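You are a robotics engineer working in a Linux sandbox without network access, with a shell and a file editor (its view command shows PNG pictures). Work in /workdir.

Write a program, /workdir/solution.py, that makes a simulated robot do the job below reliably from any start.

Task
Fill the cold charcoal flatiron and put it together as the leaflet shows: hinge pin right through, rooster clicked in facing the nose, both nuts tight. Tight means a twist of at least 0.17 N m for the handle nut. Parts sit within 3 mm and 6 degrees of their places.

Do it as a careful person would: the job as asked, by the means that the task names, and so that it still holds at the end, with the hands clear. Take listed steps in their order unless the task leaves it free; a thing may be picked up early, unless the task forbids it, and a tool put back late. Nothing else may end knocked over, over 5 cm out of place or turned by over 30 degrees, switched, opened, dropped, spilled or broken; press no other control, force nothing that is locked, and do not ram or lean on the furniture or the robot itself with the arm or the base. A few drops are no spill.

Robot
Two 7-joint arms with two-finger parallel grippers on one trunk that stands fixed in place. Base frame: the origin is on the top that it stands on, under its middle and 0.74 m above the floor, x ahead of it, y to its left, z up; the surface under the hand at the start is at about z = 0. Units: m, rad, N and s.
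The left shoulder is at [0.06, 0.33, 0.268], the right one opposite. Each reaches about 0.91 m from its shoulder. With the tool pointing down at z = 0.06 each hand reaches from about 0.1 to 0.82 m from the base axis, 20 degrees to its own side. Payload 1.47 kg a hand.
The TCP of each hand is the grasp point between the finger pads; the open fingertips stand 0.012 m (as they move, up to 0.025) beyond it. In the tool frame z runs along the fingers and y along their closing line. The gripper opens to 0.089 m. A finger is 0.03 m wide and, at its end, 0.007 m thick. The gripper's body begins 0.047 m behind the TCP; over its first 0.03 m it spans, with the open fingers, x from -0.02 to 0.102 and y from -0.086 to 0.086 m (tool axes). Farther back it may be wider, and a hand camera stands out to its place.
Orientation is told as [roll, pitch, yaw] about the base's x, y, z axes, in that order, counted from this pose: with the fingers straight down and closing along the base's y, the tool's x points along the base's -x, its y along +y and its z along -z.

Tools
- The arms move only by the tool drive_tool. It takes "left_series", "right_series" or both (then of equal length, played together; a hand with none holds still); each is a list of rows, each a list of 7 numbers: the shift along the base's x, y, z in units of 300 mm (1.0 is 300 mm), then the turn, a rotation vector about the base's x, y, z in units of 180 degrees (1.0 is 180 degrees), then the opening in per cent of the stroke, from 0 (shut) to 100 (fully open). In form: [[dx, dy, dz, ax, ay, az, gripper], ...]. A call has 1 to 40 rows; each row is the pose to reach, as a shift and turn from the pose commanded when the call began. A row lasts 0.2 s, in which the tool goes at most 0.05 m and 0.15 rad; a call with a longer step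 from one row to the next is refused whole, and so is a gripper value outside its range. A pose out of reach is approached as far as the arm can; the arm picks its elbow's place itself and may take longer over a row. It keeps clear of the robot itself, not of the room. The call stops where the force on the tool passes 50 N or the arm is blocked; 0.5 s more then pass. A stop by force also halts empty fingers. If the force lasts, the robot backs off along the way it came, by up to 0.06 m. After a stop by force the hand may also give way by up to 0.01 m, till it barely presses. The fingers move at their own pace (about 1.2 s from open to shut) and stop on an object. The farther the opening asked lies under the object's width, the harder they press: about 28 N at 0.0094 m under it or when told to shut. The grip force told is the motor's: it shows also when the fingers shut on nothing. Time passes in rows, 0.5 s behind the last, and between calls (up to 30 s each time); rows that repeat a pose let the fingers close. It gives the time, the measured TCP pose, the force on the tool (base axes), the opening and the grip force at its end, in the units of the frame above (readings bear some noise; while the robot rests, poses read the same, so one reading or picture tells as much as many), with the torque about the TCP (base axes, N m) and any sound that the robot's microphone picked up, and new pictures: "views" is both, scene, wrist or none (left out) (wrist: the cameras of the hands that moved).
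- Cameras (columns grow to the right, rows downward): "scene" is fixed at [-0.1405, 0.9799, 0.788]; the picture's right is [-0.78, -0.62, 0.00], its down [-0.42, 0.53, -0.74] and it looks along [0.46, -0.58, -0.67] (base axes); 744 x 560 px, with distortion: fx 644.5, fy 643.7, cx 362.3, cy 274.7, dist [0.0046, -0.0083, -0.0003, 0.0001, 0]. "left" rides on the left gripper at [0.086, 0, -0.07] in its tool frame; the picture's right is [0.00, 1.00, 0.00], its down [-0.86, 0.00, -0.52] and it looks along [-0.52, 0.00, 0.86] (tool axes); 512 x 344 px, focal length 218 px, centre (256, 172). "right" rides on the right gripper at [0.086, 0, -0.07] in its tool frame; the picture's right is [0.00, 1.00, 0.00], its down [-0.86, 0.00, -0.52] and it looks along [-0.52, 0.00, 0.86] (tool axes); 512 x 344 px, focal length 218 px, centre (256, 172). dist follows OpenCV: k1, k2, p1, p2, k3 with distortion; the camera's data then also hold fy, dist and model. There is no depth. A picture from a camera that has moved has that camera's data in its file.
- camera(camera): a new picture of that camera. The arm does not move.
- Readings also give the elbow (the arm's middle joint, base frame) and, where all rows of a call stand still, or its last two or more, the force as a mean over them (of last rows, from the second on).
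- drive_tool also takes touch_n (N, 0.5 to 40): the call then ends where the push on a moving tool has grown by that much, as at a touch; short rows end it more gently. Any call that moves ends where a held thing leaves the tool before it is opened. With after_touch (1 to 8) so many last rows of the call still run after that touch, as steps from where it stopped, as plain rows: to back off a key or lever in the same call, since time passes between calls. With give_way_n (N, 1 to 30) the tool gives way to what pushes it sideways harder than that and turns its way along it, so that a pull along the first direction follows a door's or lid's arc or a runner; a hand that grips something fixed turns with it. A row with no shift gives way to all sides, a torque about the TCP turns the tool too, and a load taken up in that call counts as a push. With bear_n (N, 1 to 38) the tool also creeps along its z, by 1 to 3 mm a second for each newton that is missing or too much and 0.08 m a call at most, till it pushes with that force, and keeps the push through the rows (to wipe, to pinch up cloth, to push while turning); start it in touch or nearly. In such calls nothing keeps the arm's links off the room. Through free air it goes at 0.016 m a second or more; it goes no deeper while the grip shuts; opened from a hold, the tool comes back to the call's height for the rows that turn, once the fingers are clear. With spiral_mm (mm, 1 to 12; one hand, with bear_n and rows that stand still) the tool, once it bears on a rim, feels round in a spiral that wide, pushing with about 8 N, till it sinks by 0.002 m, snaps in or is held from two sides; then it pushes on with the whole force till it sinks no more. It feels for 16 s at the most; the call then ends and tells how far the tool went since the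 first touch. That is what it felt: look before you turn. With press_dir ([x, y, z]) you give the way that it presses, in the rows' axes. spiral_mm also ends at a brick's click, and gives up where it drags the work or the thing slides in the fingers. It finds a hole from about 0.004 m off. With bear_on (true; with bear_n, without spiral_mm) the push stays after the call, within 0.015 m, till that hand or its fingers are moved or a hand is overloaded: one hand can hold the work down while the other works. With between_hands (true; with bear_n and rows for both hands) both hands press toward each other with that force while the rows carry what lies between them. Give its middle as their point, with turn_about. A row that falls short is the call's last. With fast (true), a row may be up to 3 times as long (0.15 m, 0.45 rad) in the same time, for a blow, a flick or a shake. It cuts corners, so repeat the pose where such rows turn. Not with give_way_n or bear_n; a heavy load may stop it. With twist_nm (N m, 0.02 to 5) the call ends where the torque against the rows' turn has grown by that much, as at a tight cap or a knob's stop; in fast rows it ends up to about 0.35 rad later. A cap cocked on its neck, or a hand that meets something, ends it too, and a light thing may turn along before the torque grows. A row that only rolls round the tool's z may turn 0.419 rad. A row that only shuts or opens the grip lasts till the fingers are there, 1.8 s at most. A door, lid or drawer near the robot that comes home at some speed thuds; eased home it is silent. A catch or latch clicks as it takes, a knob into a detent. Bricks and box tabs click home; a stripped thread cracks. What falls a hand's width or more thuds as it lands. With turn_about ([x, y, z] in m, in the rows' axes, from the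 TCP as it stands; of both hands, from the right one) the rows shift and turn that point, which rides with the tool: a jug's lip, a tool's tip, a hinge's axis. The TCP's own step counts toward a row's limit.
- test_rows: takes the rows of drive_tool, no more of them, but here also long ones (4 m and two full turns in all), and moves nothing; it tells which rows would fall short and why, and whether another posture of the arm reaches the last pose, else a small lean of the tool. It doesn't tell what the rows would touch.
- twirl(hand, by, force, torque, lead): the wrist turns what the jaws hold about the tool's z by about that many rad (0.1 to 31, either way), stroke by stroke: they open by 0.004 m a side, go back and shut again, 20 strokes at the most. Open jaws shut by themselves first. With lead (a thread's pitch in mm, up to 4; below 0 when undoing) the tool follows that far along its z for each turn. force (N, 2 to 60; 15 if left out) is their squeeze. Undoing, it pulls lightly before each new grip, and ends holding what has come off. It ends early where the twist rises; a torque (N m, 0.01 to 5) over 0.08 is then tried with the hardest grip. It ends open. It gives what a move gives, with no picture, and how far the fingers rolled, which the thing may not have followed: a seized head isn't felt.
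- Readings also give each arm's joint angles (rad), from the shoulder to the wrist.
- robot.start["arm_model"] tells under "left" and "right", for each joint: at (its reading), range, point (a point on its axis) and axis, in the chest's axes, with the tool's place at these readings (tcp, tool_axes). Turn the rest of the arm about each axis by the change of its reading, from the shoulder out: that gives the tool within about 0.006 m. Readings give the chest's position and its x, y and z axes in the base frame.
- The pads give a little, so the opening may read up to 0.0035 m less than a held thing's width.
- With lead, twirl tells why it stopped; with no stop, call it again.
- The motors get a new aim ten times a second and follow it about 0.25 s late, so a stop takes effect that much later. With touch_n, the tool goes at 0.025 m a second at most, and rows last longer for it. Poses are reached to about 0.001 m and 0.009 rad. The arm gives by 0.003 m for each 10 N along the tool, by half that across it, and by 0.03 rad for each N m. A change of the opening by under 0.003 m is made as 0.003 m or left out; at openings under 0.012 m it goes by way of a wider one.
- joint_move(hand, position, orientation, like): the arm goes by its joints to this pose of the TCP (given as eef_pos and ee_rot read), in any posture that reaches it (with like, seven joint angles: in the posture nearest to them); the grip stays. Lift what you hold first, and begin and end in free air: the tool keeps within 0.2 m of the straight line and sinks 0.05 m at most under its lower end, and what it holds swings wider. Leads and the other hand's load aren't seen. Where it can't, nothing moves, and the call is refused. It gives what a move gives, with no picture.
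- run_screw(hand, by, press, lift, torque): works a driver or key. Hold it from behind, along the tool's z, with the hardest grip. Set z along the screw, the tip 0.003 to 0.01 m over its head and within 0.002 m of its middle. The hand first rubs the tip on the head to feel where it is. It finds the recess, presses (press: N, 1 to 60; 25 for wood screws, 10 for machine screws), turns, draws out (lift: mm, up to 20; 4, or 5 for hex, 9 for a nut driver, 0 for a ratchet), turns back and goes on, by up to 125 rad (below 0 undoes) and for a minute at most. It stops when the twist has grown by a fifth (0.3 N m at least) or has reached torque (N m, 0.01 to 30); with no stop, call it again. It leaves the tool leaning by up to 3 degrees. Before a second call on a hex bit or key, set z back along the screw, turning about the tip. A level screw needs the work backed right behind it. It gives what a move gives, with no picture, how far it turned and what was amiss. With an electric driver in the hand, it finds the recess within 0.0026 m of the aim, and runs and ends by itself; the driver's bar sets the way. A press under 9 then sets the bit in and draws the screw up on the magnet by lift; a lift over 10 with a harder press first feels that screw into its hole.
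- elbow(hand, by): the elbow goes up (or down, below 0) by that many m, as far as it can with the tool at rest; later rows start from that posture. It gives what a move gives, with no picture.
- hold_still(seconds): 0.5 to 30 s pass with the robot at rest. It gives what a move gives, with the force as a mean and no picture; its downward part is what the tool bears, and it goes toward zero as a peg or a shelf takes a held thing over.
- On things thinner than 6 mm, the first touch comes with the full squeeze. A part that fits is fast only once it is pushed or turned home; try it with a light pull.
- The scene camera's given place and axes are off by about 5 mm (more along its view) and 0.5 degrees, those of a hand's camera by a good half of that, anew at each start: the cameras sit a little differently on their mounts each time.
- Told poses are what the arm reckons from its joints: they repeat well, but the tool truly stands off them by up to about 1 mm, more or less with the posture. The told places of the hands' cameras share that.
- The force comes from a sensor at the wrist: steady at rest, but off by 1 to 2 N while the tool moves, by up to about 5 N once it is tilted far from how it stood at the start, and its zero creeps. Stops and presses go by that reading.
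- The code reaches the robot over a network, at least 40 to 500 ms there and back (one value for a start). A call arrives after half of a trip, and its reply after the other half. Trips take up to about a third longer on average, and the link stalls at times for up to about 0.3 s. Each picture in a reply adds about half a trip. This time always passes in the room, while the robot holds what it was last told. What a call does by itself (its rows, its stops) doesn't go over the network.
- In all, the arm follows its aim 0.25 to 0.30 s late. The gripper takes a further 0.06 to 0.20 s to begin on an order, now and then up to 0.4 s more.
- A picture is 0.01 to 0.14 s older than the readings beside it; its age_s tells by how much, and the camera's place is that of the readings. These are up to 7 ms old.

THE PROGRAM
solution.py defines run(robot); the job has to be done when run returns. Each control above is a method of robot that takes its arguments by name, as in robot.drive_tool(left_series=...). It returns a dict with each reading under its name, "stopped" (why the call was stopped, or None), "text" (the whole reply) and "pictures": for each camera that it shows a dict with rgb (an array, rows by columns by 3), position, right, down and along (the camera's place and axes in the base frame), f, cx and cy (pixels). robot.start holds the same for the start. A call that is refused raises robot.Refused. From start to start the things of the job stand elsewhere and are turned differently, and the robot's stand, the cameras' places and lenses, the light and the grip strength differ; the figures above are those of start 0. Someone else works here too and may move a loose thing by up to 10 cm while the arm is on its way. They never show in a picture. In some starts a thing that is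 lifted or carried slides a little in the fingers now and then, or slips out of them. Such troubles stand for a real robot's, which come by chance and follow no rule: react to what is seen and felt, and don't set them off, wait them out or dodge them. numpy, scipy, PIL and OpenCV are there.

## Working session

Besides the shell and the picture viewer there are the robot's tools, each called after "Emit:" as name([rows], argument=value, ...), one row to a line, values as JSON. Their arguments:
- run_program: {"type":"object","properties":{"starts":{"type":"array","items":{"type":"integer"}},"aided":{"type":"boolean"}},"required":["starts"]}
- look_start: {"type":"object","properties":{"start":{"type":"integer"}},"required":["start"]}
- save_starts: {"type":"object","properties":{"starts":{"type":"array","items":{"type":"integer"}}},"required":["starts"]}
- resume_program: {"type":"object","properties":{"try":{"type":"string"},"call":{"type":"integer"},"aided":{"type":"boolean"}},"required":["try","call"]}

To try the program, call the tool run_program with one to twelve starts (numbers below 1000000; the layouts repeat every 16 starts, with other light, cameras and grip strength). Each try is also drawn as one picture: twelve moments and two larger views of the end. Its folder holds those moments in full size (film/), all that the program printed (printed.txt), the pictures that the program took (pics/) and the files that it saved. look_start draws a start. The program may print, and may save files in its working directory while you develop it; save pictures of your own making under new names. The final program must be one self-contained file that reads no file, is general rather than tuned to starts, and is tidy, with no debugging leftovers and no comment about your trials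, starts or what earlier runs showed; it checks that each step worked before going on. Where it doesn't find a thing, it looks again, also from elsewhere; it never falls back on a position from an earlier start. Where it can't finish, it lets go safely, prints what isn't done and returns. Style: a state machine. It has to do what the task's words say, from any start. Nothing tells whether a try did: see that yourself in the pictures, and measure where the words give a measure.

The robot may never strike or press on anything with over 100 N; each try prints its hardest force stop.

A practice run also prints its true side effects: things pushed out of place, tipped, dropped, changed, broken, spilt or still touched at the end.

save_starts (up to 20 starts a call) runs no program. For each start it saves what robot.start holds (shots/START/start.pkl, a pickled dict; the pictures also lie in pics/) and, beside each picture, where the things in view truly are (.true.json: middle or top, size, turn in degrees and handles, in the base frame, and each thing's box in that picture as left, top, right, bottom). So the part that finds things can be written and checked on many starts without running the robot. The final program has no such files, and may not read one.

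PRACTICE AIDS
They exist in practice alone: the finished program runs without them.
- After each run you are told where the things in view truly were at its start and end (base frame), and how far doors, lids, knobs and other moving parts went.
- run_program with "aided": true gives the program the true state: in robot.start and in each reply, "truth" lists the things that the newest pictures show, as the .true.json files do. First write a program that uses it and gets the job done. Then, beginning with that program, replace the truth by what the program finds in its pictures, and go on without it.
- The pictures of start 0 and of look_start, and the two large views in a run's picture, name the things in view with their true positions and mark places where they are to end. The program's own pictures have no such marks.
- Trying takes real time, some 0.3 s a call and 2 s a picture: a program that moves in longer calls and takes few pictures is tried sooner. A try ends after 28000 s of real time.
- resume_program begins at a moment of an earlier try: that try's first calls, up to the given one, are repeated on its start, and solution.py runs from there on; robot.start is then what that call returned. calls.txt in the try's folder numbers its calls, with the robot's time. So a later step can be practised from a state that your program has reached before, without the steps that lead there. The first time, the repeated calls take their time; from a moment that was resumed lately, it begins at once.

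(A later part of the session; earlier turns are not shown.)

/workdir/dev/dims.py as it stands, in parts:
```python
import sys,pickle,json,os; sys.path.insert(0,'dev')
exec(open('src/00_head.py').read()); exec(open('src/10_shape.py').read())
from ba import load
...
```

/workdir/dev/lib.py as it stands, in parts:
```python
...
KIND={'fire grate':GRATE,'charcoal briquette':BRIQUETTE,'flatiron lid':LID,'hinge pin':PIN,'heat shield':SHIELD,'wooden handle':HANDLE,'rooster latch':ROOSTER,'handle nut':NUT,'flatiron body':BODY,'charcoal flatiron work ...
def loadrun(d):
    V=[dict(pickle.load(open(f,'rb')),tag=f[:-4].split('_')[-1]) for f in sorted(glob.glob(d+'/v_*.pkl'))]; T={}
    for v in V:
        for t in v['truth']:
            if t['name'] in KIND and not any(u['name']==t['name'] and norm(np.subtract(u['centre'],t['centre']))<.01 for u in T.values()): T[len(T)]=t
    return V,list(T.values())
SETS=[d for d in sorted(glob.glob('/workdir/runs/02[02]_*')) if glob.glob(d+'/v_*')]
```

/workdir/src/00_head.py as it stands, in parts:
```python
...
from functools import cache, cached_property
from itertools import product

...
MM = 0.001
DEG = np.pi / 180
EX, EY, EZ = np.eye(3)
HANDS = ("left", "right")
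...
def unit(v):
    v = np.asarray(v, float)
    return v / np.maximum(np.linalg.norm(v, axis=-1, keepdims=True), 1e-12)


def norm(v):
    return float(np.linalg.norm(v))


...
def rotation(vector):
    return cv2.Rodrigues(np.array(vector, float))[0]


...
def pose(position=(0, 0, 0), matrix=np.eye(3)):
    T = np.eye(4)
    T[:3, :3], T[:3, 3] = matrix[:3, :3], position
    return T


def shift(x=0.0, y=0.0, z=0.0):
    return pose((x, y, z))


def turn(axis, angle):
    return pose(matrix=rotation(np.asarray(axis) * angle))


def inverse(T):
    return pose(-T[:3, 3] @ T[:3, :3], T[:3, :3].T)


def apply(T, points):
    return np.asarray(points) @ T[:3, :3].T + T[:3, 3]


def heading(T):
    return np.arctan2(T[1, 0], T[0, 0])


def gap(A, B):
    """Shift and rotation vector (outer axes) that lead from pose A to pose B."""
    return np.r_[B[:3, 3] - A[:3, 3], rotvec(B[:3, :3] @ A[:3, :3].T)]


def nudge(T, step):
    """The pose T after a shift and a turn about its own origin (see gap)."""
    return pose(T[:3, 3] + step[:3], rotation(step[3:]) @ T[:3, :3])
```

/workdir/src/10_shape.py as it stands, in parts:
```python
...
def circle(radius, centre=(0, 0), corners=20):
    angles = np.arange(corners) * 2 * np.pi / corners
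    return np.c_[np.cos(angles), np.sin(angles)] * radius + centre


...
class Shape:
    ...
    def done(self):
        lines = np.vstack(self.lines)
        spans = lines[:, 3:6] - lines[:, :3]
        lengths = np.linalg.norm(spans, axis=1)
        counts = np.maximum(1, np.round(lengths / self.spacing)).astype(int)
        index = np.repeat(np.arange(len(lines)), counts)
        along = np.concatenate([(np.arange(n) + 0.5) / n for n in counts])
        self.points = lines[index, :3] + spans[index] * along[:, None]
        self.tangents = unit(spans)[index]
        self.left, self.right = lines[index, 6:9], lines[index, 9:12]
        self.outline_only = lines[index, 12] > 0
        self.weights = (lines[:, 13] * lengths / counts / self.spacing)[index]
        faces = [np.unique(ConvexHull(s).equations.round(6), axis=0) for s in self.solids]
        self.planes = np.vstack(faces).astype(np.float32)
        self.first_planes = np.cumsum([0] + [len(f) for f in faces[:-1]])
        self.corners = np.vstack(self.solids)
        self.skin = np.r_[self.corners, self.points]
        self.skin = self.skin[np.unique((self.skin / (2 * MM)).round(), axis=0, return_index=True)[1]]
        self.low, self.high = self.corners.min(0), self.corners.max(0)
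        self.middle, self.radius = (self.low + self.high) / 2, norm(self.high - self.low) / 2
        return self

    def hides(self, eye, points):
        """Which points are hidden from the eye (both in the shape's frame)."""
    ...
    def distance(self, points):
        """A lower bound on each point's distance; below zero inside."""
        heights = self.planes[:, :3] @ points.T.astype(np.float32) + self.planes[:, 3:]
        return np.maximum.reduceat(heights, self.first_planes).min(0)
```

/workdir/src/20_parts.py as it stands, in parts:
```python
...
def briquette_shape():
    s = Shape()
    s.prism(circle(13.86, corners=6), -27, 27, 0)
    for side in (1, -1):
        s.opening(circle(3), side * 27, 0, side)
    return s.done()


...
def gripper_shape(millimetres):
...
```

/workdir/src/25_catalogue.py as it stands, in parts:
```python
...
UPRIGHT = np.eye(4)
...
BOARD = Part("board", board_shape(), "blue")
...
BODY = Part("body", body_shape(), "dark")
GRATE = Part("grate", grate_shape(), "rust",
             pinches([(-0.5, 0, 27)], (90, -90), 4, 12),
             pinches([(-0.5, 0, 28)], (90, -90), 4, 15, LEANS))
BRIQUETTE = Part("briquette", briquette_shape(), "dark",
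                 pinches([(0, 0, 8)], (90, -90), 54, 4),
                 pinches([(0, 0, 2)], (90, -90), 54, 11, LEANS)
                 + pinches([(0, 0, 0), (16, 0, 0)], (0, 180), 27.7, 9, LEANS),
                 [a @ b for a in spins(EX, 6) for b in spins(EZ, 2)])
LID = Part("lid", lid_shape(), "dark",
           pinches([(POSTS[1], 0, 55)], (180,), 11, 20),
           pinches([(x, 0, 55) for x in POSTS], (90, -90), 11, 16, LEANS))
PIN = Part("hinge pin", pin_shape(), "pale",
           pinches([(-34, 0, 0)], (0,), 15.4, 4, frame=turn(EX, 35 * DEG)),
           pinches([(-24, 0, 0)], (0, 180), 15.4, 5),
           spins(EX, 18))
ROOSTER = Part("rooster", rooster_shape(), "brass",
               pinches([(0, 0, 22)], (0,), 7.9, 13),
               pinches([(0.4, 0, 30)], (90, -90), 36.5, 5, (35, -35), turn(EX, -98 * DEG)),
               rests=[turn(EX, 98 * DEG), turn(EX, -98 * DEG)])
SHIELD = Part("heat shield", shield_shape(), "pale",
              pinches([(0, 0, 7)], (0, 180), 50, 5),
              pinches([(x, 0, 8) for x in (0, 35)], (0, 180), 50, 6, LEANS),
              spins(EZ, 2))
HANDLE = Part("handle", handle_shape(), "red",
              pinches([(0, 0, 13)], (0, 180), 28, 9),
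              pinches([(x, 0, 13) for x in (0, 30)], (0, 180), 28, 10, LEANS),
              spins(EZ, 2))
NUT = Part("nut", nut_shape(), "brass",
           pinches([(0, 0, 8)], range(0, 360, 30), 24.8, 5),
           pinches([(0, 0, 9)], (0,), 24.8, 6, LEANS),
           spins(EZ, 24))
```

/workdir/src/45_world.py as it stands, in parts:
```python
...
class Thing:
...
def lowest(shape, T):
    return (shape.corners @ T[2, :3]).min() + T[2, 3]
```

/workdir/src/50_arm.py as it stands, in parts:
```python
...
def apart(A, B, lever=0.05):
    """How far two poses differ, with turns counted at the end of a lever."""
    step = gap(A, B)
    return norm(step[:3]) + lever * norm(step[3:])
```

View /tmp/a.png

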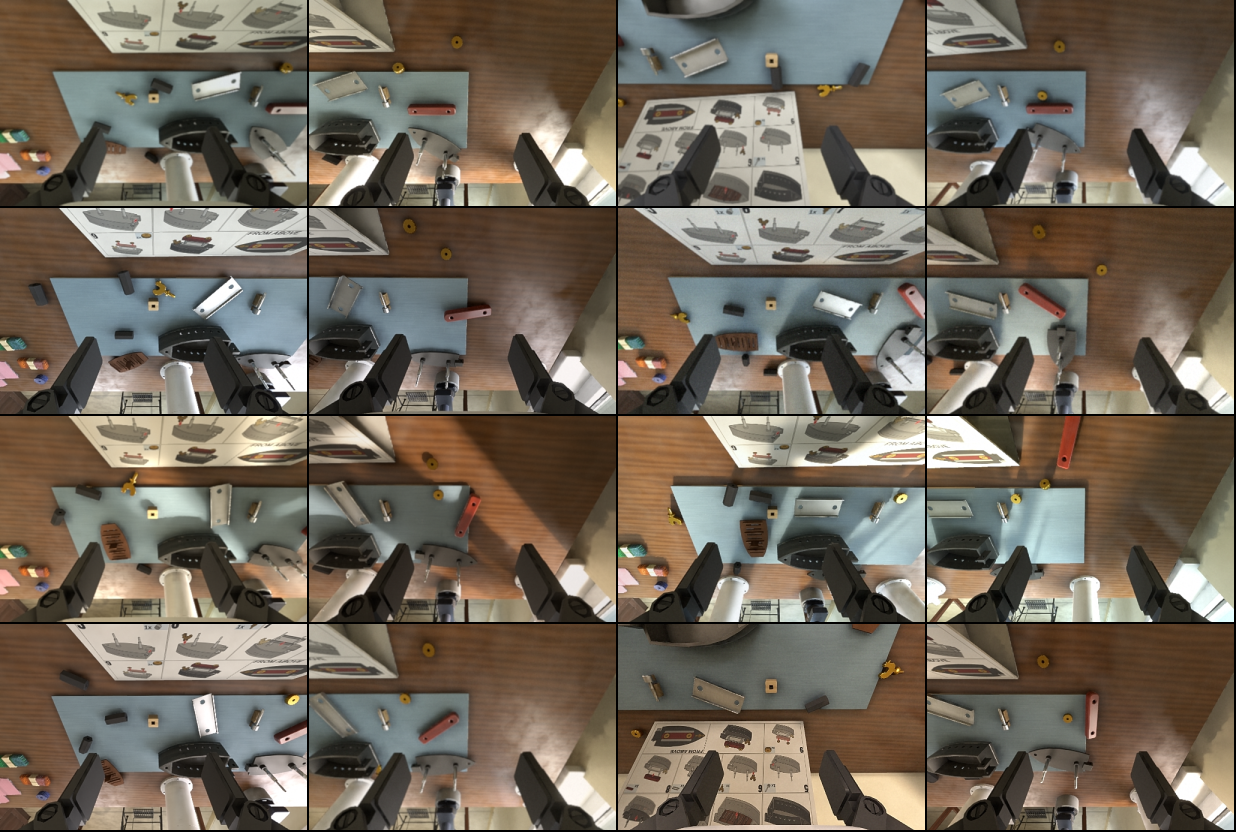

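```bash
cd /workdir; cat > src/30_view.py <<'EOF'


# --------------------------------------------------------------------------
# Pictures
# --------------------------------------------------------------------------

CAMERA_MOUNT = shift(0.086, 0, -0.07) @ turn(EY, -0.5435) @ turn(EZ, np.pi / 2)
TINTS = {   # mean and spread of log(red / green), log(green / blue) and log(brightness)
    "blue": ((-0.14, -0.06, 0.15), (0.09, 0.14, 0.8)),
    "coal": ((0.0, 0.0, -0.65), (0.08, 0.12, 0.45)),
    "iron": ((0.0, 0.0, -0.2), (0.08, 0.12, 0.9)),
    "pale": ((0.0, 0.04, 0.4), (0.08, 0.15, 0.7)),
    "rust": ((0.33, 0.28, -0.5), (0.15, 0.17, 0.6)),
    "red": ((0.58, 0.13, -0.2), (0.27, 0.14, 0.8)),
    "brass": ((0.23, 0.92, -0.2), (0.17, 0.38, 1.0))}


def sample(image, uv):
    uv = np.atleast_3d(uv.T).T.astype(np.float32)
    return cv2.remap(image, uv[..., 0], uv[..., 1], cv2.INTER_LINEAR)


class View:
    """A hand camera's picture. Its place follows from the tool's pose and the arm's mount."""

    def __init__(self, picture, arm):
        self.rgb, self.focal = np.asarray(picture["rgb"]), picture["f"]
        self.centre = np.array([picture["cx"], picture["cy"]]) - 0.5
        self.arm, self.tool = arm, arm.tool
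        self.fingers = gripper_shape(round(arm.width / MM)).solids[:9]

    @property
    def eye(self):
        return self.tool @ self.arm.mount

    def project(self, points):
        seen = apply(inverse(self.eye), points)
        return seen[..., :2] / np.maximum(seen[..., 2:], 1e-4) * self.focal + self.centre

    def cover(self, solids, T):
        """The pixels that solids at a pose take up."""
        mask = np.zeros(self.rgb.shape[:2], np.uint8)
        for solid in solids:
            corners = np.clip(self.project(apply(T, solid)), -3000, 3000).round().astype(np.int32)
            cv2.fillConvexPoly(mask, cv2.convexHull(corners), 1)
        return mask

    @cached_property
    def clear(self):
        """One where the picture shows the room, zero on the fingers and at its border."""
        mask = 1 - self.cover(self.fingers, self.tool)
        return cv2.erode(mask, np.ones((7, 7), np.uint8), borderValue=0).astype(np.float32)

    @cached_property
    def contrast(self):
        """Brightness and two colour differences, evened out between light and shade."""
        mix = np.array([[0.33, 0.34, 0.33], [1.2, -1.2, 0], [0.5, 0.5, -1]], np.float32)
        return cv2.GaussianBlur(16 * np.sqrt(self.rgb + np.float32(6)) @ mix.T, (0, 0), 0.7)

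    @cached_property
    def colours(self):
        """The measures of TINTS, with the grey fingers as the reference for white."""
        mix = np.array([[1, -1, 0], [0, 1, -1], [0.33, 0.34, 0.33]], np.float32)
        colours = np.log(cv2.GaussianBlur(self.rgb.astype(np.float32), (0, 0), 1) + 8) @ mix.T
        grey = np.median(colours[self.cover(self.fingers[0:8:4], self.tool) > 0], axis=0)
        return colours - np.float32([grey[0], grey[1], np.median(colours[self.clear > 0, 2])])

    def likeness(self, tint, uv):
        mean, spread = np.float32(TINTS[tint])
        return np.exp(-0.5 * (((sample(self.colours, uv) - mean) / spread) ** 2).sum(-1))

    def sees(self, points, things):
        """Which points are in the picture and not behind one of the things."""
        seen = sample(self.clear, self.project(points))[0] > 0.9
        for thing in things:
            back = inverse(thing.pose)
            seen[seen] = ~thing.part.shape.hides(apply(back, self.eye[:3, 3]), apply(back, points[seen]))
        return seen


# --------------------------------------------------------------------------
# Fitting a shape's edges to pictures
# --------------------------------------------------------------------------

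PROFILE_STEP = 0.5   # pixels
SCATTER = np.r_[np.zeros((1, 6)), np.random.default_rng(0).normal(size=(1500, 6))].astype(np.float32)


def firmness(slope):
    """From a picture's slope to how surely it marks an edge."""
    return slope ** 2 / (slope ** 2 + 9)


class Trace:
    """A thing's visible edge points in a view, and the picture's edges across each of them."""

    def __init__(self, thing, view, others, reach):
        shape, eye = thing.part.shape, view.eye
        facing = shape.facing(apply(inverse(thing.pose), eye[:3, 3]))
        chosen = facing[view.sees(apply(thing.pose, shape.points[facing]), [thing, *others])]
        self.points = apply(thing.pose, shape.points[chosen])
        seen = apply(inverse(eye), self.points)
        slopes, scale = seen[:, :2] / seen[:, 2:], view.focal / seen[:, 2:]
        along = shape.tangents[chosen] @ thing.pose[:3, :3].T @ eye[:3, :3]
        along = (along[:, :2] - slopes * along[:, 2:]) * scale
        across = unit(along)[:, ::-1] * (1, -1)
        self.uv = slopes * view.focal + view.centre
        self.weights = shape.weights[chosen] * shape.spacing * np.linalg.norm(along, axis=1)
        self.rates = np.c_[across, -(across * slopes).sum(1)] * scale @ eye[:3, :3].T
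        self.steps = np.arange(-reach, reach + 0.01, PROFILE_STEP)
        self.offsets = self.strengths = np.zeros((0, len(self.steps)))
        if len(chosen):
            self.measure(view, across)

    def measure(self, view, across):
        steps = np.arange(self.steps[0] - 1, self.steps[-1] + 1.01, PROFILE_STEP)
        line = self.uv[:, None] + across[:, None] * steps[:, None]
        aside = across[:, None, ::-1] * (0.8, -0.8)
        one, other = sample(view.contrast, line + aside), sample(view.contrast, line - aside)
        slope = np.linalg.norm((one + other)[:, 2:] - (one + other)[:, :-2], axis=2) / 2
        askew = np.linalg.norm((one - other)[:, 2:-2], axis=2) / 1.6
        before, here, after = slope[:, :-2], slope[:, 1:-1], slope[:, 2:]
        peak = (here >= before) & (here > after) & (sample(view.clear, line[:, 2:-2]) > 0.5)
        self.strengths = peak * firmness(here) * np.exp(-(2 * askew / (here + 1e-6)) ** 2)
        bend = np.minimum(before - 2 * here + after, -1e-6)
        self.offsets = self.steps + peak * PROFILE_STEP * (before - after) / (2 * bend)

    def motion(self, frame):
        """Pixels across each edge for each unit of the thing's shift and turn in a frame."""
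        return np.c_[self.rates @ frame[:3, :3], np.cross(self.points - frame[:3, 3], self.rates) @ frame[:3, :3]]

    def nearest(self, width):
        """For each point the offset of the likeliest edge, and how much that edge counts."""
        merit = self.strengths * np.exp(-0.5 * (self.offsets / width) ** 2)
        best = (np.arange(len(merit)), merit.argmax(1))
        return self.offsets[best], merit[best] * self.weights

    def gains(self, frame, moves, width):
        """How much edge the thing would meet after each of the moves."""
        kernel = np.exp(-0.5 * ((self.steps[:, None] - self.steps) / width) ** 2).astype(np.float32)
        some = slice(None, None, 1 + len(self.points) // 250)
        table = np.sqrt(np.sqrt(self.strengths[some] ** 4 @ kernel ** 4)) * self.weights[some, None]
        table = np.pad(table, ((0, 0), (1, 1)))
        column = (self.motion(frame)[some].astype(np.float32) @ moves.T - self.steps[0]) / PROFILE_STEP + 1.5
        return np.take_along_axis(table, np.clip(column, 0, len(self.steps) + 1).astype(int), 1).sum(0) * some.step


def moved(T, frame, step):
    return frame @ nudge(UPRIGHT, step) @ inverse(frame) @ T


def leeway(shifts, turns):
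    """Expected errors along and about three axes, from mm and degrees."""
    return np.r_[np.broadcast_to(shifts, 3) * MM, np.broadcast_to(turns, 3) * DEG]


def fit(thing, views, others, spread, frame=None):
    """The thing moved onto its edges in the views; spread is its leeway in the frame."""
    frame = pose(thing.middle) if frame is None else frame
    scale = max(view.focal / norm(thing.middle - view.eye[:3, 3]) for view in views)
    pixels = scale * np.hypot(spread[:3].max(), 0.7 * thing.part.shape.radius * spread[3:].max())
    total = np.zeros(6)

    def traces(reach):
        trial = Thing(thing.part, moved(thing.pose, frame, total))
        return [Trace(trial, view, others, reach) for view in views]

    for share in (1, 0.4, 0.16):
        if pixels * share > 0.5:
            moves, found = SCATTER * np.float32(spread * share), traces(int(2.5 * pixels * share) + 3)
            gains = sum(trace.gains(frame, moves, max(0.8, 0.3 * pixels * share)) for trace in found)
            gains = gains / (sum(trace.weights.sum() for trace in found) + 1e-9)
            total = total + moves[np.argmax(gains - 0.004 * (((total + moves) / spread) ** 2).sum(1))]
    for width in (1.3, 1.0, 0.8, 0.8):
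        normal, pull = np.diag(spread ** -2.0), -total / spread ** 2
        for trace in traces(3):
            motion, (offsets, weights) = trace.motion(frame), trace.nearest(width)
            normal += EDGE_WORTH * motion.T @ (motion * weights[:, None])
            pull += EDGE_WORTH * motion.T @ (weights * offsets)
        total = total + np.linalg.solve(normal, pull)
    return Thing(thing.part, moved(thing.pose, frame, total))


EDGE_WORTH = 0.15   # weight of one pixel's length of edge, as an inverse variance


def evidence(thing, views, others):
    """From 0 to 1: how well the views show the thing's edges and colour at its pose."""
    met, length, tints = 0, 20, [0]
    inner = apply(thing.pose, thing.part.shape.inner)
    for view in views:
        trace = Trace(thing, view, others, 3)
        met, length = met + trace.nearest(1.0)[1].sum(), length + trace.weights.sum()
        tints.extend(view.likeness(thing.part.tint, view.project(inner))[0][view.sees(inner, others)])
    return met / length * min(1, 2 * np.mean(tints))


def calibrate(arm, views, things):
    """Adjust a camera's mount, and with it the places of things that stand flat."""
    spread = np.r_[leeway(3, 0.6), np.tile(leeway((10, 10, 0.03), (0.02, 0.02, 5)), len(things))]
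    total = np.zeros(len(spread))
    starts = [thing.pose for thing in things]
    for width in (5, 5, 4, 3, 2.5, 2, 1.5, 1.2, 1, 1, 0.8, 0.8):
        normal, pull = np.diag(spread ** -2.0), -total / spread ** 2
        for view, (i, thing) in product(views, enumerate(things)):
            trace = Trace(thing, view, things[:i] + things[i + 1:], int(2 * width) + 1)
            motion = np.zeros((len(trace.points), len(spread)))
            motion[:, :6], motion[:, 6 * i + 6:6 * i + 12] = -trace.motion(view.eye), trace.motion(thing.pose)
            offsets, weights = trace.nearest(width)
            normal += EDGE_WORTH * motion.T @ (motion * weights[:, None])
            pull += EDGE_WORTH * motion.T @ (weights * offsets)
        total = total + np.linalg.solve(normal, pull)
        arm.mount = CAMERA_MOUNT @ nudge(UPRIGHT, total[:6])
        for thing, start, step in zip(things, starts, total[6:].reshape(-1, 6)):
            thing.pose = start @ nudge(UPRIGHT, step)
EOF
cat > src/35_find.py <<'EOF'


# --------------------------------------------------------------------------
# Finding parts that lie about
# --------------------------------------------------------------------------

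def ground(points, board, fittings=True):
    """The height of the bench, the board or the board's fittings under each point."""
    heights = np.zeros(points.shape[:-1])
    if board:
        local = apply(inverse(board.pose), points)[..., :2]
        for solid in board.part.shape.solids[:None if fittings else 1]:
            low, high = solid.min(0), solid.max(0)
            heights[((local > low[:2]) & (local < high[:2])).all(-1)] = high[2]
    return heights


TILTS = np.array([np.eye(3)] + [rotation(np.array([np.cos(way), np.sin(way), 0]) * angle * DEG)
                                for angle in (1, 2, 3, 4, 6, 8, 10, 13, 16, 20, 24, 29, 35, 41, 47)
                                for way in np.arange(8) * np.pi / 4])


def settled(shape, T, board):
    """The pose T tilted and lowered till the shape rests as low as it can at that place."""
    centre = apply(T, shape.centre)
    points = (shape.skin - shape.centre) @ T[:3, :3].T
    axes = board.pose[:3, :3] if board else np.eye(3)
    tilts = axes @ TILTS @ axes.T if np.ptp(ground(centre + points, board)) else TILTS[:1]
    tilted = points @ tilts.transpose(0, 2, 1)
    heights = (ground(centre + tilted, board) - tilted[..., 2]).max(1)
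    best = np.argmin(heights + 0.3 * MM * np.linspace(0, 1, len(tilts)))
    return pose((*centre[:2], heights[best]), tilts[best] @ T[:3, :3]) @ pose(-shape.centre)


def levelled(thing):
    """The thing's pose turned the least way into one in which it lies on level ground."""
    up = thing.pose[2, :3]
    ups = np.array([(rest @ same)[2, :3] for rest in thing.part.rests for same in thing.part.symmetries])
    nearest = ups[np.argmax(ups @ up)]
    centre = pose(thing.part.shape.centre)
    correction = turn(unit(np.cross(nearest, up)), np.arccos(min(1, nearest @ up)))
    return thing.pose @ centre @ correction @ inverse(centre)


def fit_lying(thing, views, others, board, error=4):
    """Fit a thing that lies on the bench or the board, or across the board's edge."""
    shape = thing.part.shape
    yaw = min(12, 1.3 * error * MM / shape.radius / DEG)
    level, guesses = levelled(thing), []
    for dx, dy in [(0, 0)] + [d * np.array(way) for d in (3, 7) for way in ((1, 0), (-1, 0), (0, 1), (0, -1))]:
        guess = shift(-dx * MM, -dy * MM) @ settled(shape, shift(dx * MM, dy * MM) @ level, board)
        if all(apart(guess, T, 0.02) > 3 * MM for T in guesses):
            guesses.append(guess)
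    results = []
    for guess in guesses:
        flat = norm(gap(guess, level)[3:]) < 0.5 * DEG
        rise, tilt = (0.3, 0.5) if flat else (1.5, 4)
        result = fit(Thing(thing.part, guess), views, others, leeway((error, error, rise), (tilt, tilt, yaw)))
        floating = (apply(result.pose, shape.skin)[:, 2] - ground(apply(result.pose, shape.skin), board)).min()
        results.append((evidence(result, views, others) + 0.01 * flat - min(0.04, 10 * abs(floating)), result))
    return max(results, key=lambda result: result[0])


DIRECTIONS = 8


def plan_maps(views, points, tint):
    """Over a grid of points: edges by direction, then the likeness to a tint, as the views agree."""
    maps = np.zeros((DIRECTIONS + 1, *points.shape[:2]), np.float32)
    total = np.full(points.shape[:2], 0.3, np.float32)
    for view in views:
        uv, rays = view.project(points), (view.eye[:3, 3] - points).astype(np.float32)
        weight = cv2.erode(sample(view.clear, uv), None) * rays[..., 2] ** 4 / (rays ** 2).sum(-1) ** 3
        if weight.max() > 0.2:
            plan = sample(view.contrast, uv)
            dx, dy = cv2.Sobel(plan, -1, 0, 1, scale=1 / 8), cv2.Sobel(plan, -1, 1, 0, scale=1 / 8)
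            cosine, sine = (dx * dx - dy * dy).sum(-1), 2 * (dx * dy).sum(-1)
            power = np.hypot(cosine, sine) + 1e-6
            sure = weight * power / (power + 12 + cv2.blur(power, (5, 5)))
            for i, angle in enumerate(np.float32(np.arange(DIRECTIONS) * 2 * np.pi / DIRECTIONS)):
                maps[i] += sure * np.maximum(0, (cosine * np.cos(angle) + sine * np.sin(angle)) / power) ** 2
            maps[-1] += weight * view.likeness(tint, uv)
            total += weight
    maps = np.uint8(255 * maps / total)
    return [cv2.dilate(edges, np.ones((2, 2), np.uint8)) for edges in maps[:-1]] + [maps[-1]]


def proposals(part, rest, views, board, low, high):
    """Poses within a box of the bench at which the part may lie, the likeliest first."""
    shape = part.shape
    lying = shift(z=-lowest(shape, rest)) @ rest
    cell = np.clip(shape.radius / 28, 1.6 * MM, 6 * MM)
    eye = apply(inverse(lying), 10 * EZ)
    edge = shape.facing(eye)
    edge = edge[~shape.hides(eye, shape.points[edge])]
    tangents = shape.tangents[edge] @ lying[:3, :3].T
    shares = np.cumsum(shape.weights[edge] * np.hypot(*tangents.T[:2]))
    some = np.searchsorted(shares, (np.arange(70) + 0.5) / 70 * shares[-1])
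    marks = apply(lying, np.r_[shape.points[edge[some]], shape.inner[:20]])
    normals = np.arctan2(tangents[some, 0], -tangents[some, 1])
    marks[70:, 2] = np.median(marks[:70, 2])
    layer = np.round((marks[:, 2] - marks[-1, 2]) / (4 * cell))

    margin = int(np.hypot(*marks.T[:2]).max() / cell) + 2
    size = np.ceil((np.subtract(high, low)) / cell).astype(int)
    cells = np.moveaxis(np.mgrid[-margin:size[0] + margin, -margin:size[1] + margin], 0, -1)
    grid = np.dstack([low + cells * cell, np.zeros(cells.shape[:2])])
    grid[..., 2] = cv2.blur(ground(grid, board, fittings=False), (margin, margin))
    maps = {k: plan_maps(views, grid + EZ * marks[layer == k, 2].mean(), part.tint) for k in set(layer)}

    alike = sum(abs((rest @ same)[2, :3] - rest[2, :3]).max() < 1e-6 for same in part.symmetries)
    yaws = np.linspace(0, 2 * np.pi / alike, int(3.5 * margin / alike) + 1, endpoint=False)
    best, best_yaw = np.zeros(size, np.float32), np.zeros(size)
    for yaw in yaws:
        corners = np.round(apply(turn(EZ, yaw), marks)[:, :2] / cell).astype(int) + margin
        channels = [*(np.round((normals + yaw) / np.pi * DIRECTIONS).astype(int) % DIRECTIONS), *[DIRECTIONS] * 20]
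        sums = np.zeros((2, *size), np.uint16)
        for (x, y), k, channel in zip(corners, layer, channels):
            sums[channel // DIRECTIONS] += maps[k][channel][x:x + size[0], y:y + size[1]]
        score = sums[0] * np.minimum(sums[1], np.float32(0.65 * 20 * 255))
        best_yaw[score > best] = yaw
        best = np.maximum(best, score)
    while best.any():
        x, y = np.unravel_index(best.argmax(), size)
        yield pose(grid[x + margin, y + margin]) @ turn(EZ, best_yaw[x, y]) @ lying
        cv2.circle(best, (int(y), int(x)), margin // 2, 0, -1)


def best_views(thing, views, count=3):
    """The nearest views that show most of a thing."""
    inner = apply(thing.pose, thing.part.shape.inner)
    merits = [view.sees(inner, []).mean() / norm(view.eye[:3, 3] - thing.middle) ** 2 for view in views]
    return [views[i] for i in np.argsort(merits)[::-1][:count]]


def overlapping(thing, others):
    inner = apply(thing.pose, thing.part.shape.inner)
    return any((other.part.shape.distance(apply(inverse(other.pose), inner)) < 2 * MM).mean() > 0.3
               for other in others if other.part is not BOARD)


def search(part, views, others, board, low, high, rests, count=1):
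    """The best sightings (evidence, thing) of a part within a box of the bench."""
    found = []
    for rest in rests:
        guesses = (Thing(part, T) for T in islice(proposals(part, rest, views, board, low, high), 60))
        for guess in islice((guess for guess in guesses if not overlapping(guess, others)), count + 2):
            found.append(fit_lying(guess, best_views(guess, views), others, board))
    distinct = []
    for score, thing in sorted(found, key=lambda sighting: -sighting[0]):
        if not overlapping(thing, [t for _, t in distinct]):
            distinct.append((score, thing))
    return distinct
EOF
python3 - <<'EOF'
p='src/10_shape.py'; s=open(p).read()
s=s.replace('''        faces = [np.unique(ConvexHull(s).equations.round(6), axis=0) for s in self.solids]
''','''        hulls = [ConvexHull(solid) for solid in self.solids]
        faces = [np.unique(hull.equations.round(6), axis=0) for hull in hulls]
''')
s=s.replace('''        return self

    def hides''','''        self.centre = np.average([s.mean(0) for s in self.solids], 0, [hull.volume for hull in hulls])
        trials = np.random.default_rng(0).uniform(self.low, self.high, (3000, 3))
        self.inner = trials[self.distance(trials) < -0.5 * MM][:60]
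        return self

    def facing(self, eye):
        """The edge points that show from the eye's side (in the shape's frame)."""
        left, right = (((eye - self.points) * normals).sum(1) > 0 for normals in (self.left, self.right))
        return np.flatnonzero(np.where(self.outline_only, left != right, left | right))

    def hides''')
open(p,'w').write(s)
p='src/00_head.py'; s=open(p).read(); s=s.replace('import product','import islice, product'); open(p,'w').write(s)
p='src/25_catalogue.py'; s=open(p).read()
s=s.replace('briquette_shape(), "dark"','briquette_shape(), "coal"').replace('"dark"','"iron"'); open(p,'w').write(s)
EOF
cat >> dev/lib.py <<'EOF'
class FA:
    def __init__(s): s.mount=CAMERA_MOUNT
def mkviews(V):
    A={h:FA() for h in HANDS}; out=[]
    for v in V:
        a=A[v['hand']]; a.tool=v['tool']; a.width=v['width']; w=View(v['pic'],a); w.tag=v['tag']; w.hand=v['hand']; out.append(w)
    return A,out
def overlay(view,things,others=(),box=None,s=2,size=110):
    if box is None:
        c=view.project(things[0].middle); c=np.clip(c,size//2,(512-size//2,344-size//2)).astype(int); box=(*(c-size//2),*(c+size//2))
    im=cv2.resize((255*(view.rgb/255)**.75).astype('uint8')[box[1]:box[3],box[0]:box[2]],None,fx=s,fy=s,interpolation=cv2.INTER_CUBIC)
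    for t in things:
        q=np.round((Trace(t,view,[o for o in [*things,*others] if o is not t],2).uv-box[:2]+.5)*s-.5).astype(int); q=q[(q>=0).all(1)&(q<im.shape[1::-1]).all(1)]; im[q[:,1],q[:,0]]=(0,255,0)
    return im
def err(th,T):
    t=min((t for t in T if KIND.get(t['name']) is th.part),key=lambda t:norm(t['centre']-th.middle))
    y=heading(th.pose)/DEG-t['yaw']+(90 if th.part in(BRIQUETTE,) else -90 if th.part is PIN else 0); m=180 if th.part in(BRIQUETTE,HANDLE,SHIELD) else 360
    return (th.middle-t['centre'])*1000, 0 if th.part is NUT else (y+m/2)%m-m/2, np.degrees(np.arccos(min(1,th.pose[2,2])))-(t['tilt']-90*(th.part is PIN)), t['tilt']
def fmt(th,T): e=err(th,T); return f"{e[0].round(1)} y{e[1]:.1f} t{e[2]:.0f}/{e[3]}"
EOF
cat > dev/t_find.py <<'EOF'
exec(open('/workdir/dev/lib.py').read())
def one(d):
    out=[d[-11:]]; V,T=loadrun(d); A,W=mkviews(V); S=[w for w in W if w.tag in('start','survey')]; t0=time.time()
    known=[]; board=None
    for part,n in((BOARD,1),(BODY,1),(LID,1),(GRATE,1),(SHIELD,1),(HANDLE,1),(ROOSTER,1),(NUT,2),(BRIQUETTE,3)):
        lo,hi=((.1,-.3),(.6,.6)) if not board else ((0.02,board.pose[1,3]-.47),(board.pose[0,3]+.33,board.pose[1,3]+.52))
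        t=time.time(); r=search(part,S,known,board,lo,hi,part.rests[:1],n)
        bad=any(norm(err(th,T)[0])>3.5 or abs(err(th,T)[1])>5 or abs(err(th,T)[2])>8 for s,th in r[:n])
        out.append(f"{part.name} {time.time()-t:.0f}s "+' '.join(f'{s:.2f}' for s,th in r[:n+1])+(' !! '+' '.join(fmt(th,T) for s,th in r[:n]) if bad else '')+' |')
        known+=[th for s,th in r[:n]]; board=known[0]
        if part is BODY:
            for h in HANDS[::-1]: calibrate(A[h],[w for w in W if w.hand==h and w.tag in('cal','survey','start')],known); out.append(f"\n  {h} {gap(UPRIGHT,inverse(CAMERA_MOUNT)@A[h].mount)*1000} {evidence(known[1],[w for w in W if w.hand==h and w.tag=='cal'],[]):.2f} {fmt(known[1],T)}")
            out.append('\n  ')
    pickle.dump(({h:A[h].mount for h in A},[(k.part.name,k.pose) for k in known]),open(d+'/known.pkl','wb'))
    return ' '.join(out)
if __name__=='__main__':
    import multiprocessing as mp; cv2.setNumThreads(1)
    for o in mp.Pool(2).imap(one,[SETS[int(i)] for i in sys.argv[1:]] or SETS): print(o,flush=True)
EOF
OMP_NUM_THREADS=1 python3 dev/t_find.py 0 1
```

```text
020_start10 board 1s 0.59 0.32 | body 1s 0.58 0.20 | 
  right [-0.83 -4.2   3.57  3.11  0.04 -1.09] 0.75 [-0.2  1.1 -1.7] y-0.2 t1/0 
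  left [-0.13 -0.47 -2.44  3.12 -1.79  0.08] 0.68 [ 0.2  0.9 -1.7] y-0.1 t1/0 
   lid 1s 0.53 0.18 | grate 2s 0.57 | heat shield 1s 0.60 0.37 | handle 1s 0.62 | rooster 2s 0.14 !! [ 123.7 -538.7   -9. ] y102.4 t-0/98 | nut 1s 0.36 !! [ 1.1 -0.5  0.2] y0.0 t-19/47 | briquette 2s 0.54 0.52 0.46 0.31 |
/022_start0 board 1s 0.50 0.34 !! [-4.   1.1 -0.3] y-0.3 t1/0 | body 1s 0.42 0.13 !! [ 4.2  0.2 -0.7] y-0.3 t1/0 | 
  right [ 1.03 -2.02 -4.22  0.41 -0.77  1.66] 0.69 [ 0.2  0.5 -0.7] y-0.1 t1/0 
  left [ 0.28  2.32  2.36  1.15  1.2  -7.3 ] 0.71 [ 0.2  0.4 -0.6] y-0.0 t1/0 
   lid 1s 0.52 0.18 | grate 2s 0.58 | heat shield 1s 0.65 0.30 | handle 1s 0.62 | rooster 3s 0.35 | nut 1s 0.61 0.55 | briquette 3s 0.53 0.51 0.42 0.36 |
```

```bash
cd /workdir && ls && wc -l src/*.py dev/*.py && cat src/00_head.py src/10_shape.py
```

```text
data
dev
pics
runs
shots
solution.py
src
start0
   79 src/00_head.py
  115 src/10_shape.py
  155 src/20_parts.py
   80 src/25_catalogue.py
  215 src/30_view.py
  153 src/35_find.py
   91 src/40_kin.py
   37 src/45_world.py
   83 src/50_arm.py
  155 src/55_ways.py
   43 dev/ba.py
   44 dev/collect.py
  154 dev/dims.py
   15 dev/e1.py
   17 dev/e10.py
   16 dev/e11.py
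   28 dev/e12.py
   12 dev/e13.py
   11 dev/e14.py
   19 dev/e2.py
   28 dev/e3.py
   29 dev/e4.py
   15 dev/e5.py
    9 dev/e6.py
   14 dev/e7.py
   11 dev/e8.py
   16 dev/e9.py
   37 dev/lib.py
   17 dev/mont.py
   30 dev/rect.py
   19 dev/selfmap.py
   18 dev/t_find.py
   94 dev/xlib.py
 1859 total
"""Fill a cold charcoal flatiron and put it together as its leaflet shows."""
from dataclasses import dataclass, field
from functools import cache, cached_property
from itertools import islice, product

import cv2
import numpy as np
from scipy.spatial import ConvexHull, cKDTree
from scipy.spatial.transform import Rotation

MM = 0.001
DEG = np.pi / 180
EX, EY, EZ = np.eye(3)
HANDS = ("left", "right")
FULL_OPENING = 0.089
ARM_RADIUS = 0.06
BENCH = (0.76, 0.39)    # the arms stay this near to the board's middle: along it, and beyond it
AWKWARD = 3.0           # postures with more strain than this are a last resort


# --------------------------------------------------------------------------
# Rigid poses (4 x 4 matrices)
# --------------------------------------------------------------------------

def unit(v):
    v = np.asarray(v, float)
    return v / np.maximum(np.linalg.norm(v, axis=-1, keepdims=True), 1e-12)


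def norm(v):
    return float(np.linalg.norm(v))


def wrap(angle):
    return (angle + np.pi) % (2 * np.pi) - np.pi


def rotation(vector):
    return cv2.Rodrigues(np.array(vector, float))[0]


def rotvec(matrix):
    return Rotation.from_matrix(matrix[:3, :3]).as_rotvec()


def pose(position=(0, 0, 0), matrix=np.eye(3)):
    T = np.eye(4)
    T[:3, :3], T[:3, 3] = matrix[:3, :3], position
    return T


def shift(x=0.0, y=0.0, z=0.0):
    return pose((x, y, z))


def turn(axis, angle):
    return pose(matrix=rotation(np.asarray(axis) * angle))


def inverse(T):
    return pose(-T[:3, 3] @ T[:3, :3], T[:3, :3].T)


def apply(T, points):
    return np.asarray(points) @ T[:3, :3].T + T[:3, 3]


def heading(T):
    return np.arctan2(T[1, 0], T[0, 0])


def gap(A, B):
    """Shift and rotation vector (outer axes) that lead from pose A to pose B."""
    return np.r_[B[:3, 3] - A[:3, 3], rotvec(B[:3, :3] @ A[:3, :3].T)]


def nudge(T, step):
    """The pose T after a shift and a turn about its own origin (see gap)."""
    return pose(T[:3, 3] + step[:3], rotation(step[3:]) @ T[:3, :3])


# --------------------------------------------------------------------------
# Shapes of the parts (sizes in mm)
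# --------------------------------------------------------------------------

def ring(outline, level, axis=2):
    """A flat outline placed at a level along one axis."""
    return np.roll(np.c_[outline, np.full(len(outline), level)], axis + 1, axis=1) * MM


def circle(radius, centre=(0, 0), corners=20):
    angles = np.arange(corners) * 2 * np.pi / corners
    return np.c_[np.cos(angles), np.sin(angles)] * radius + centre


def oblong(x0, x1, y0, y1):
    return np.array([(x0, y0), (x1, y0), (x1, y1), (x0, y1)], float)


def mirrored(xs, half_widths):
    side = np.c_[xs, half_widths]
    return np.r_[side * (1, -1), side[::-1]]


class Shape:
    """Convex solids, which hide and obstruct, and the edges that a camera sees."""

    def __init__(self, spacing=2.5):
        self.spacing = spacing * MM
        self.solids, self.lines = [], []

    def block(self, outline, low, high, axis=2):
        """A solid whose edges are not looked for."""
        self.solids.append(np.r_[ring(outline, low, axis), ring(outline, high, axis)])

    def edges(self, starts, ends, left, right, outline_only=False, weight=1.0):
        """Straight edges between faces with the normals left and right."""
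        n = len(starts)
        self.lines.append(np.c_[starts, ends, np.broadcast_to(left, (n, 3)),
                                np.broadcast_to(right, (n, 3)),
                                np.broadcast_to(outline_only, n), np.full(n, weight)])

    def loft(self, low, high, rims=(1, 1), weight=1.0, solid=True):
        """A body between two counter-clockwise rings; rims weighs the rings' edges."""
        up = unit(np.cross(low, np.roll(low, -1, 0)).sum(0))
        sides = unit(np.cross(np.roll(low + high, -1, 0) - low - high, high - low))
        before = np.roll(sides, 1, 0)
        self.edges(low, high, before, sides, (before * sides).sum(1) > 0.8, weight)
        for points, normal, share in zip((low, high), (-up, up), rims):
            if share:
                self.edges(points, np.roll(points, -1, 0), normal, sides, weight=weight * share)
        if solid:
            self.solids.append(np.r_[low, high])

    def prism(self, outline, low, high, axis=2, **options):
        self.loft(ring(outline, low, axis), ring(outline, high, axis), **options)

    def cone(self, radii, levels, centre=(0, 0), axis=2, **options):
        self.loft(*(ring(circle(r, centre), z, axis) for r, z in zip(radii, levels)), **options)

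    def opening(self, outline, level, axis=2, facing=1, weight=1.0):
        """The rim of a hole in a face."""
        points, normal = ring(outline, level, axis), np.eye(3)[axis] * facing
        self.edges(points, np.roll(points, -1, 0), normal, normal, weight=weight)

    def done(self):
        lines = np.vstack(self.lines)
        spans = lines[:, 3:6] - lines[:, :3]
        lengths = np.linalg.norm(spans, axis=1)
        counts = np.maximum(1, np.round(lengths / self.spacing)).astype(int)
        index = np.repeat(np.arange(len(lines)), counts)
        along = np.concatenate([(np.arange(n) + 0.5) / n for n in counts])
        self.points = lines[index, :3] + spans[index] * along[:, None]
        self.tangents = unit(spans)[index]
        self.left, self.right = lines[index, 6:9], lines[index, 9:12]
        self.outline_only = lines[index, 12] > 0
        self.weights = (lines[:, 13] * lengths / counts / self.spacing)[index]
        hulls = [ConvexHull(solid) for solid in self.solids]
        faces = [np.unique(hull.equations.round(6), axis=0) for hull in hulls]
        self.planes = np.vstack(faces).astype(np.float32)
        self.first_planes = np.cumsum([0] + [len(f) for f in faces[:-1]])
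        self.corners = np.vstack(self.solids)
        self.skin = np.r_[self.corners, self.points]
        self.skin = self.skin[np.unique((self.skin / (2 * MM)).round(), axis=0, return_index=True)[1]]
        self.low, self.high = self.corners.min(0), self.corners.max(0)
        self.middle, self.radius = (self.low + self.high) / 2, norm(self.high - self.low) / 2
        self.centre = np.average([s.mean(0) for s in self.solids], 0, [hull.volume for hull in hulls])
        trials = np.random.default_rng(0).uniform(self.low, self.high, (3000, 3))
        self.inner = trials[self.distance(trials) < -0.5 * MM][:60]
        return self

    def facing(self, eye):
        """The edge points that show from the eye's side (in the shape's frame)."""
        left, right = (((eye - self.points) * normals).sum(1) > 0 for normals in (self.left, self.right))
        return np.flatnonzero(np.where(self.outline_only, left != right, left | right))

    def hides(self, eye, points):
        """Which points are hidden from the eye (both in the shape's frame)."""
        rays, to_middle = points - eye, self.middle - eye
        share = np.clip(rays @ to_middle / (rays * rays).sum(1), 0, 1)
        hidden = np.linalg.norm(rays * share[:, None] - to_middle, axis=1) < self.radius
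        if hidden.any():
            height = (self.planes[:, :3] @ eye + self.planes[:, 3] + 0.2 * MM).astype(np.float32)
            rate = self.planes[:, :3] @ rays[hidden].T.astype(np.float32) + np.float32(1e-12)
            crossing = -height[:, None] / rate
            enter = np.maximum.reduceat(np.where(rate < 0, crossing, 0), self.first_planes)
            leave = np.minimum.reduceat(np.where(rate > 0, crossing, 1), self.first_planes)
            hidden[hidden] = (enter < leave).any(0)
        return hidden

    def distance(self, points):
        """A lower bound on each point's distance; below zero inside."""
        heights = self.planes[:, :3] @ points.T.astype(np.float32) + self.planes[:, 3:]
        return np.maximum.reduceat(heights, self.first_planes).min(0)
```

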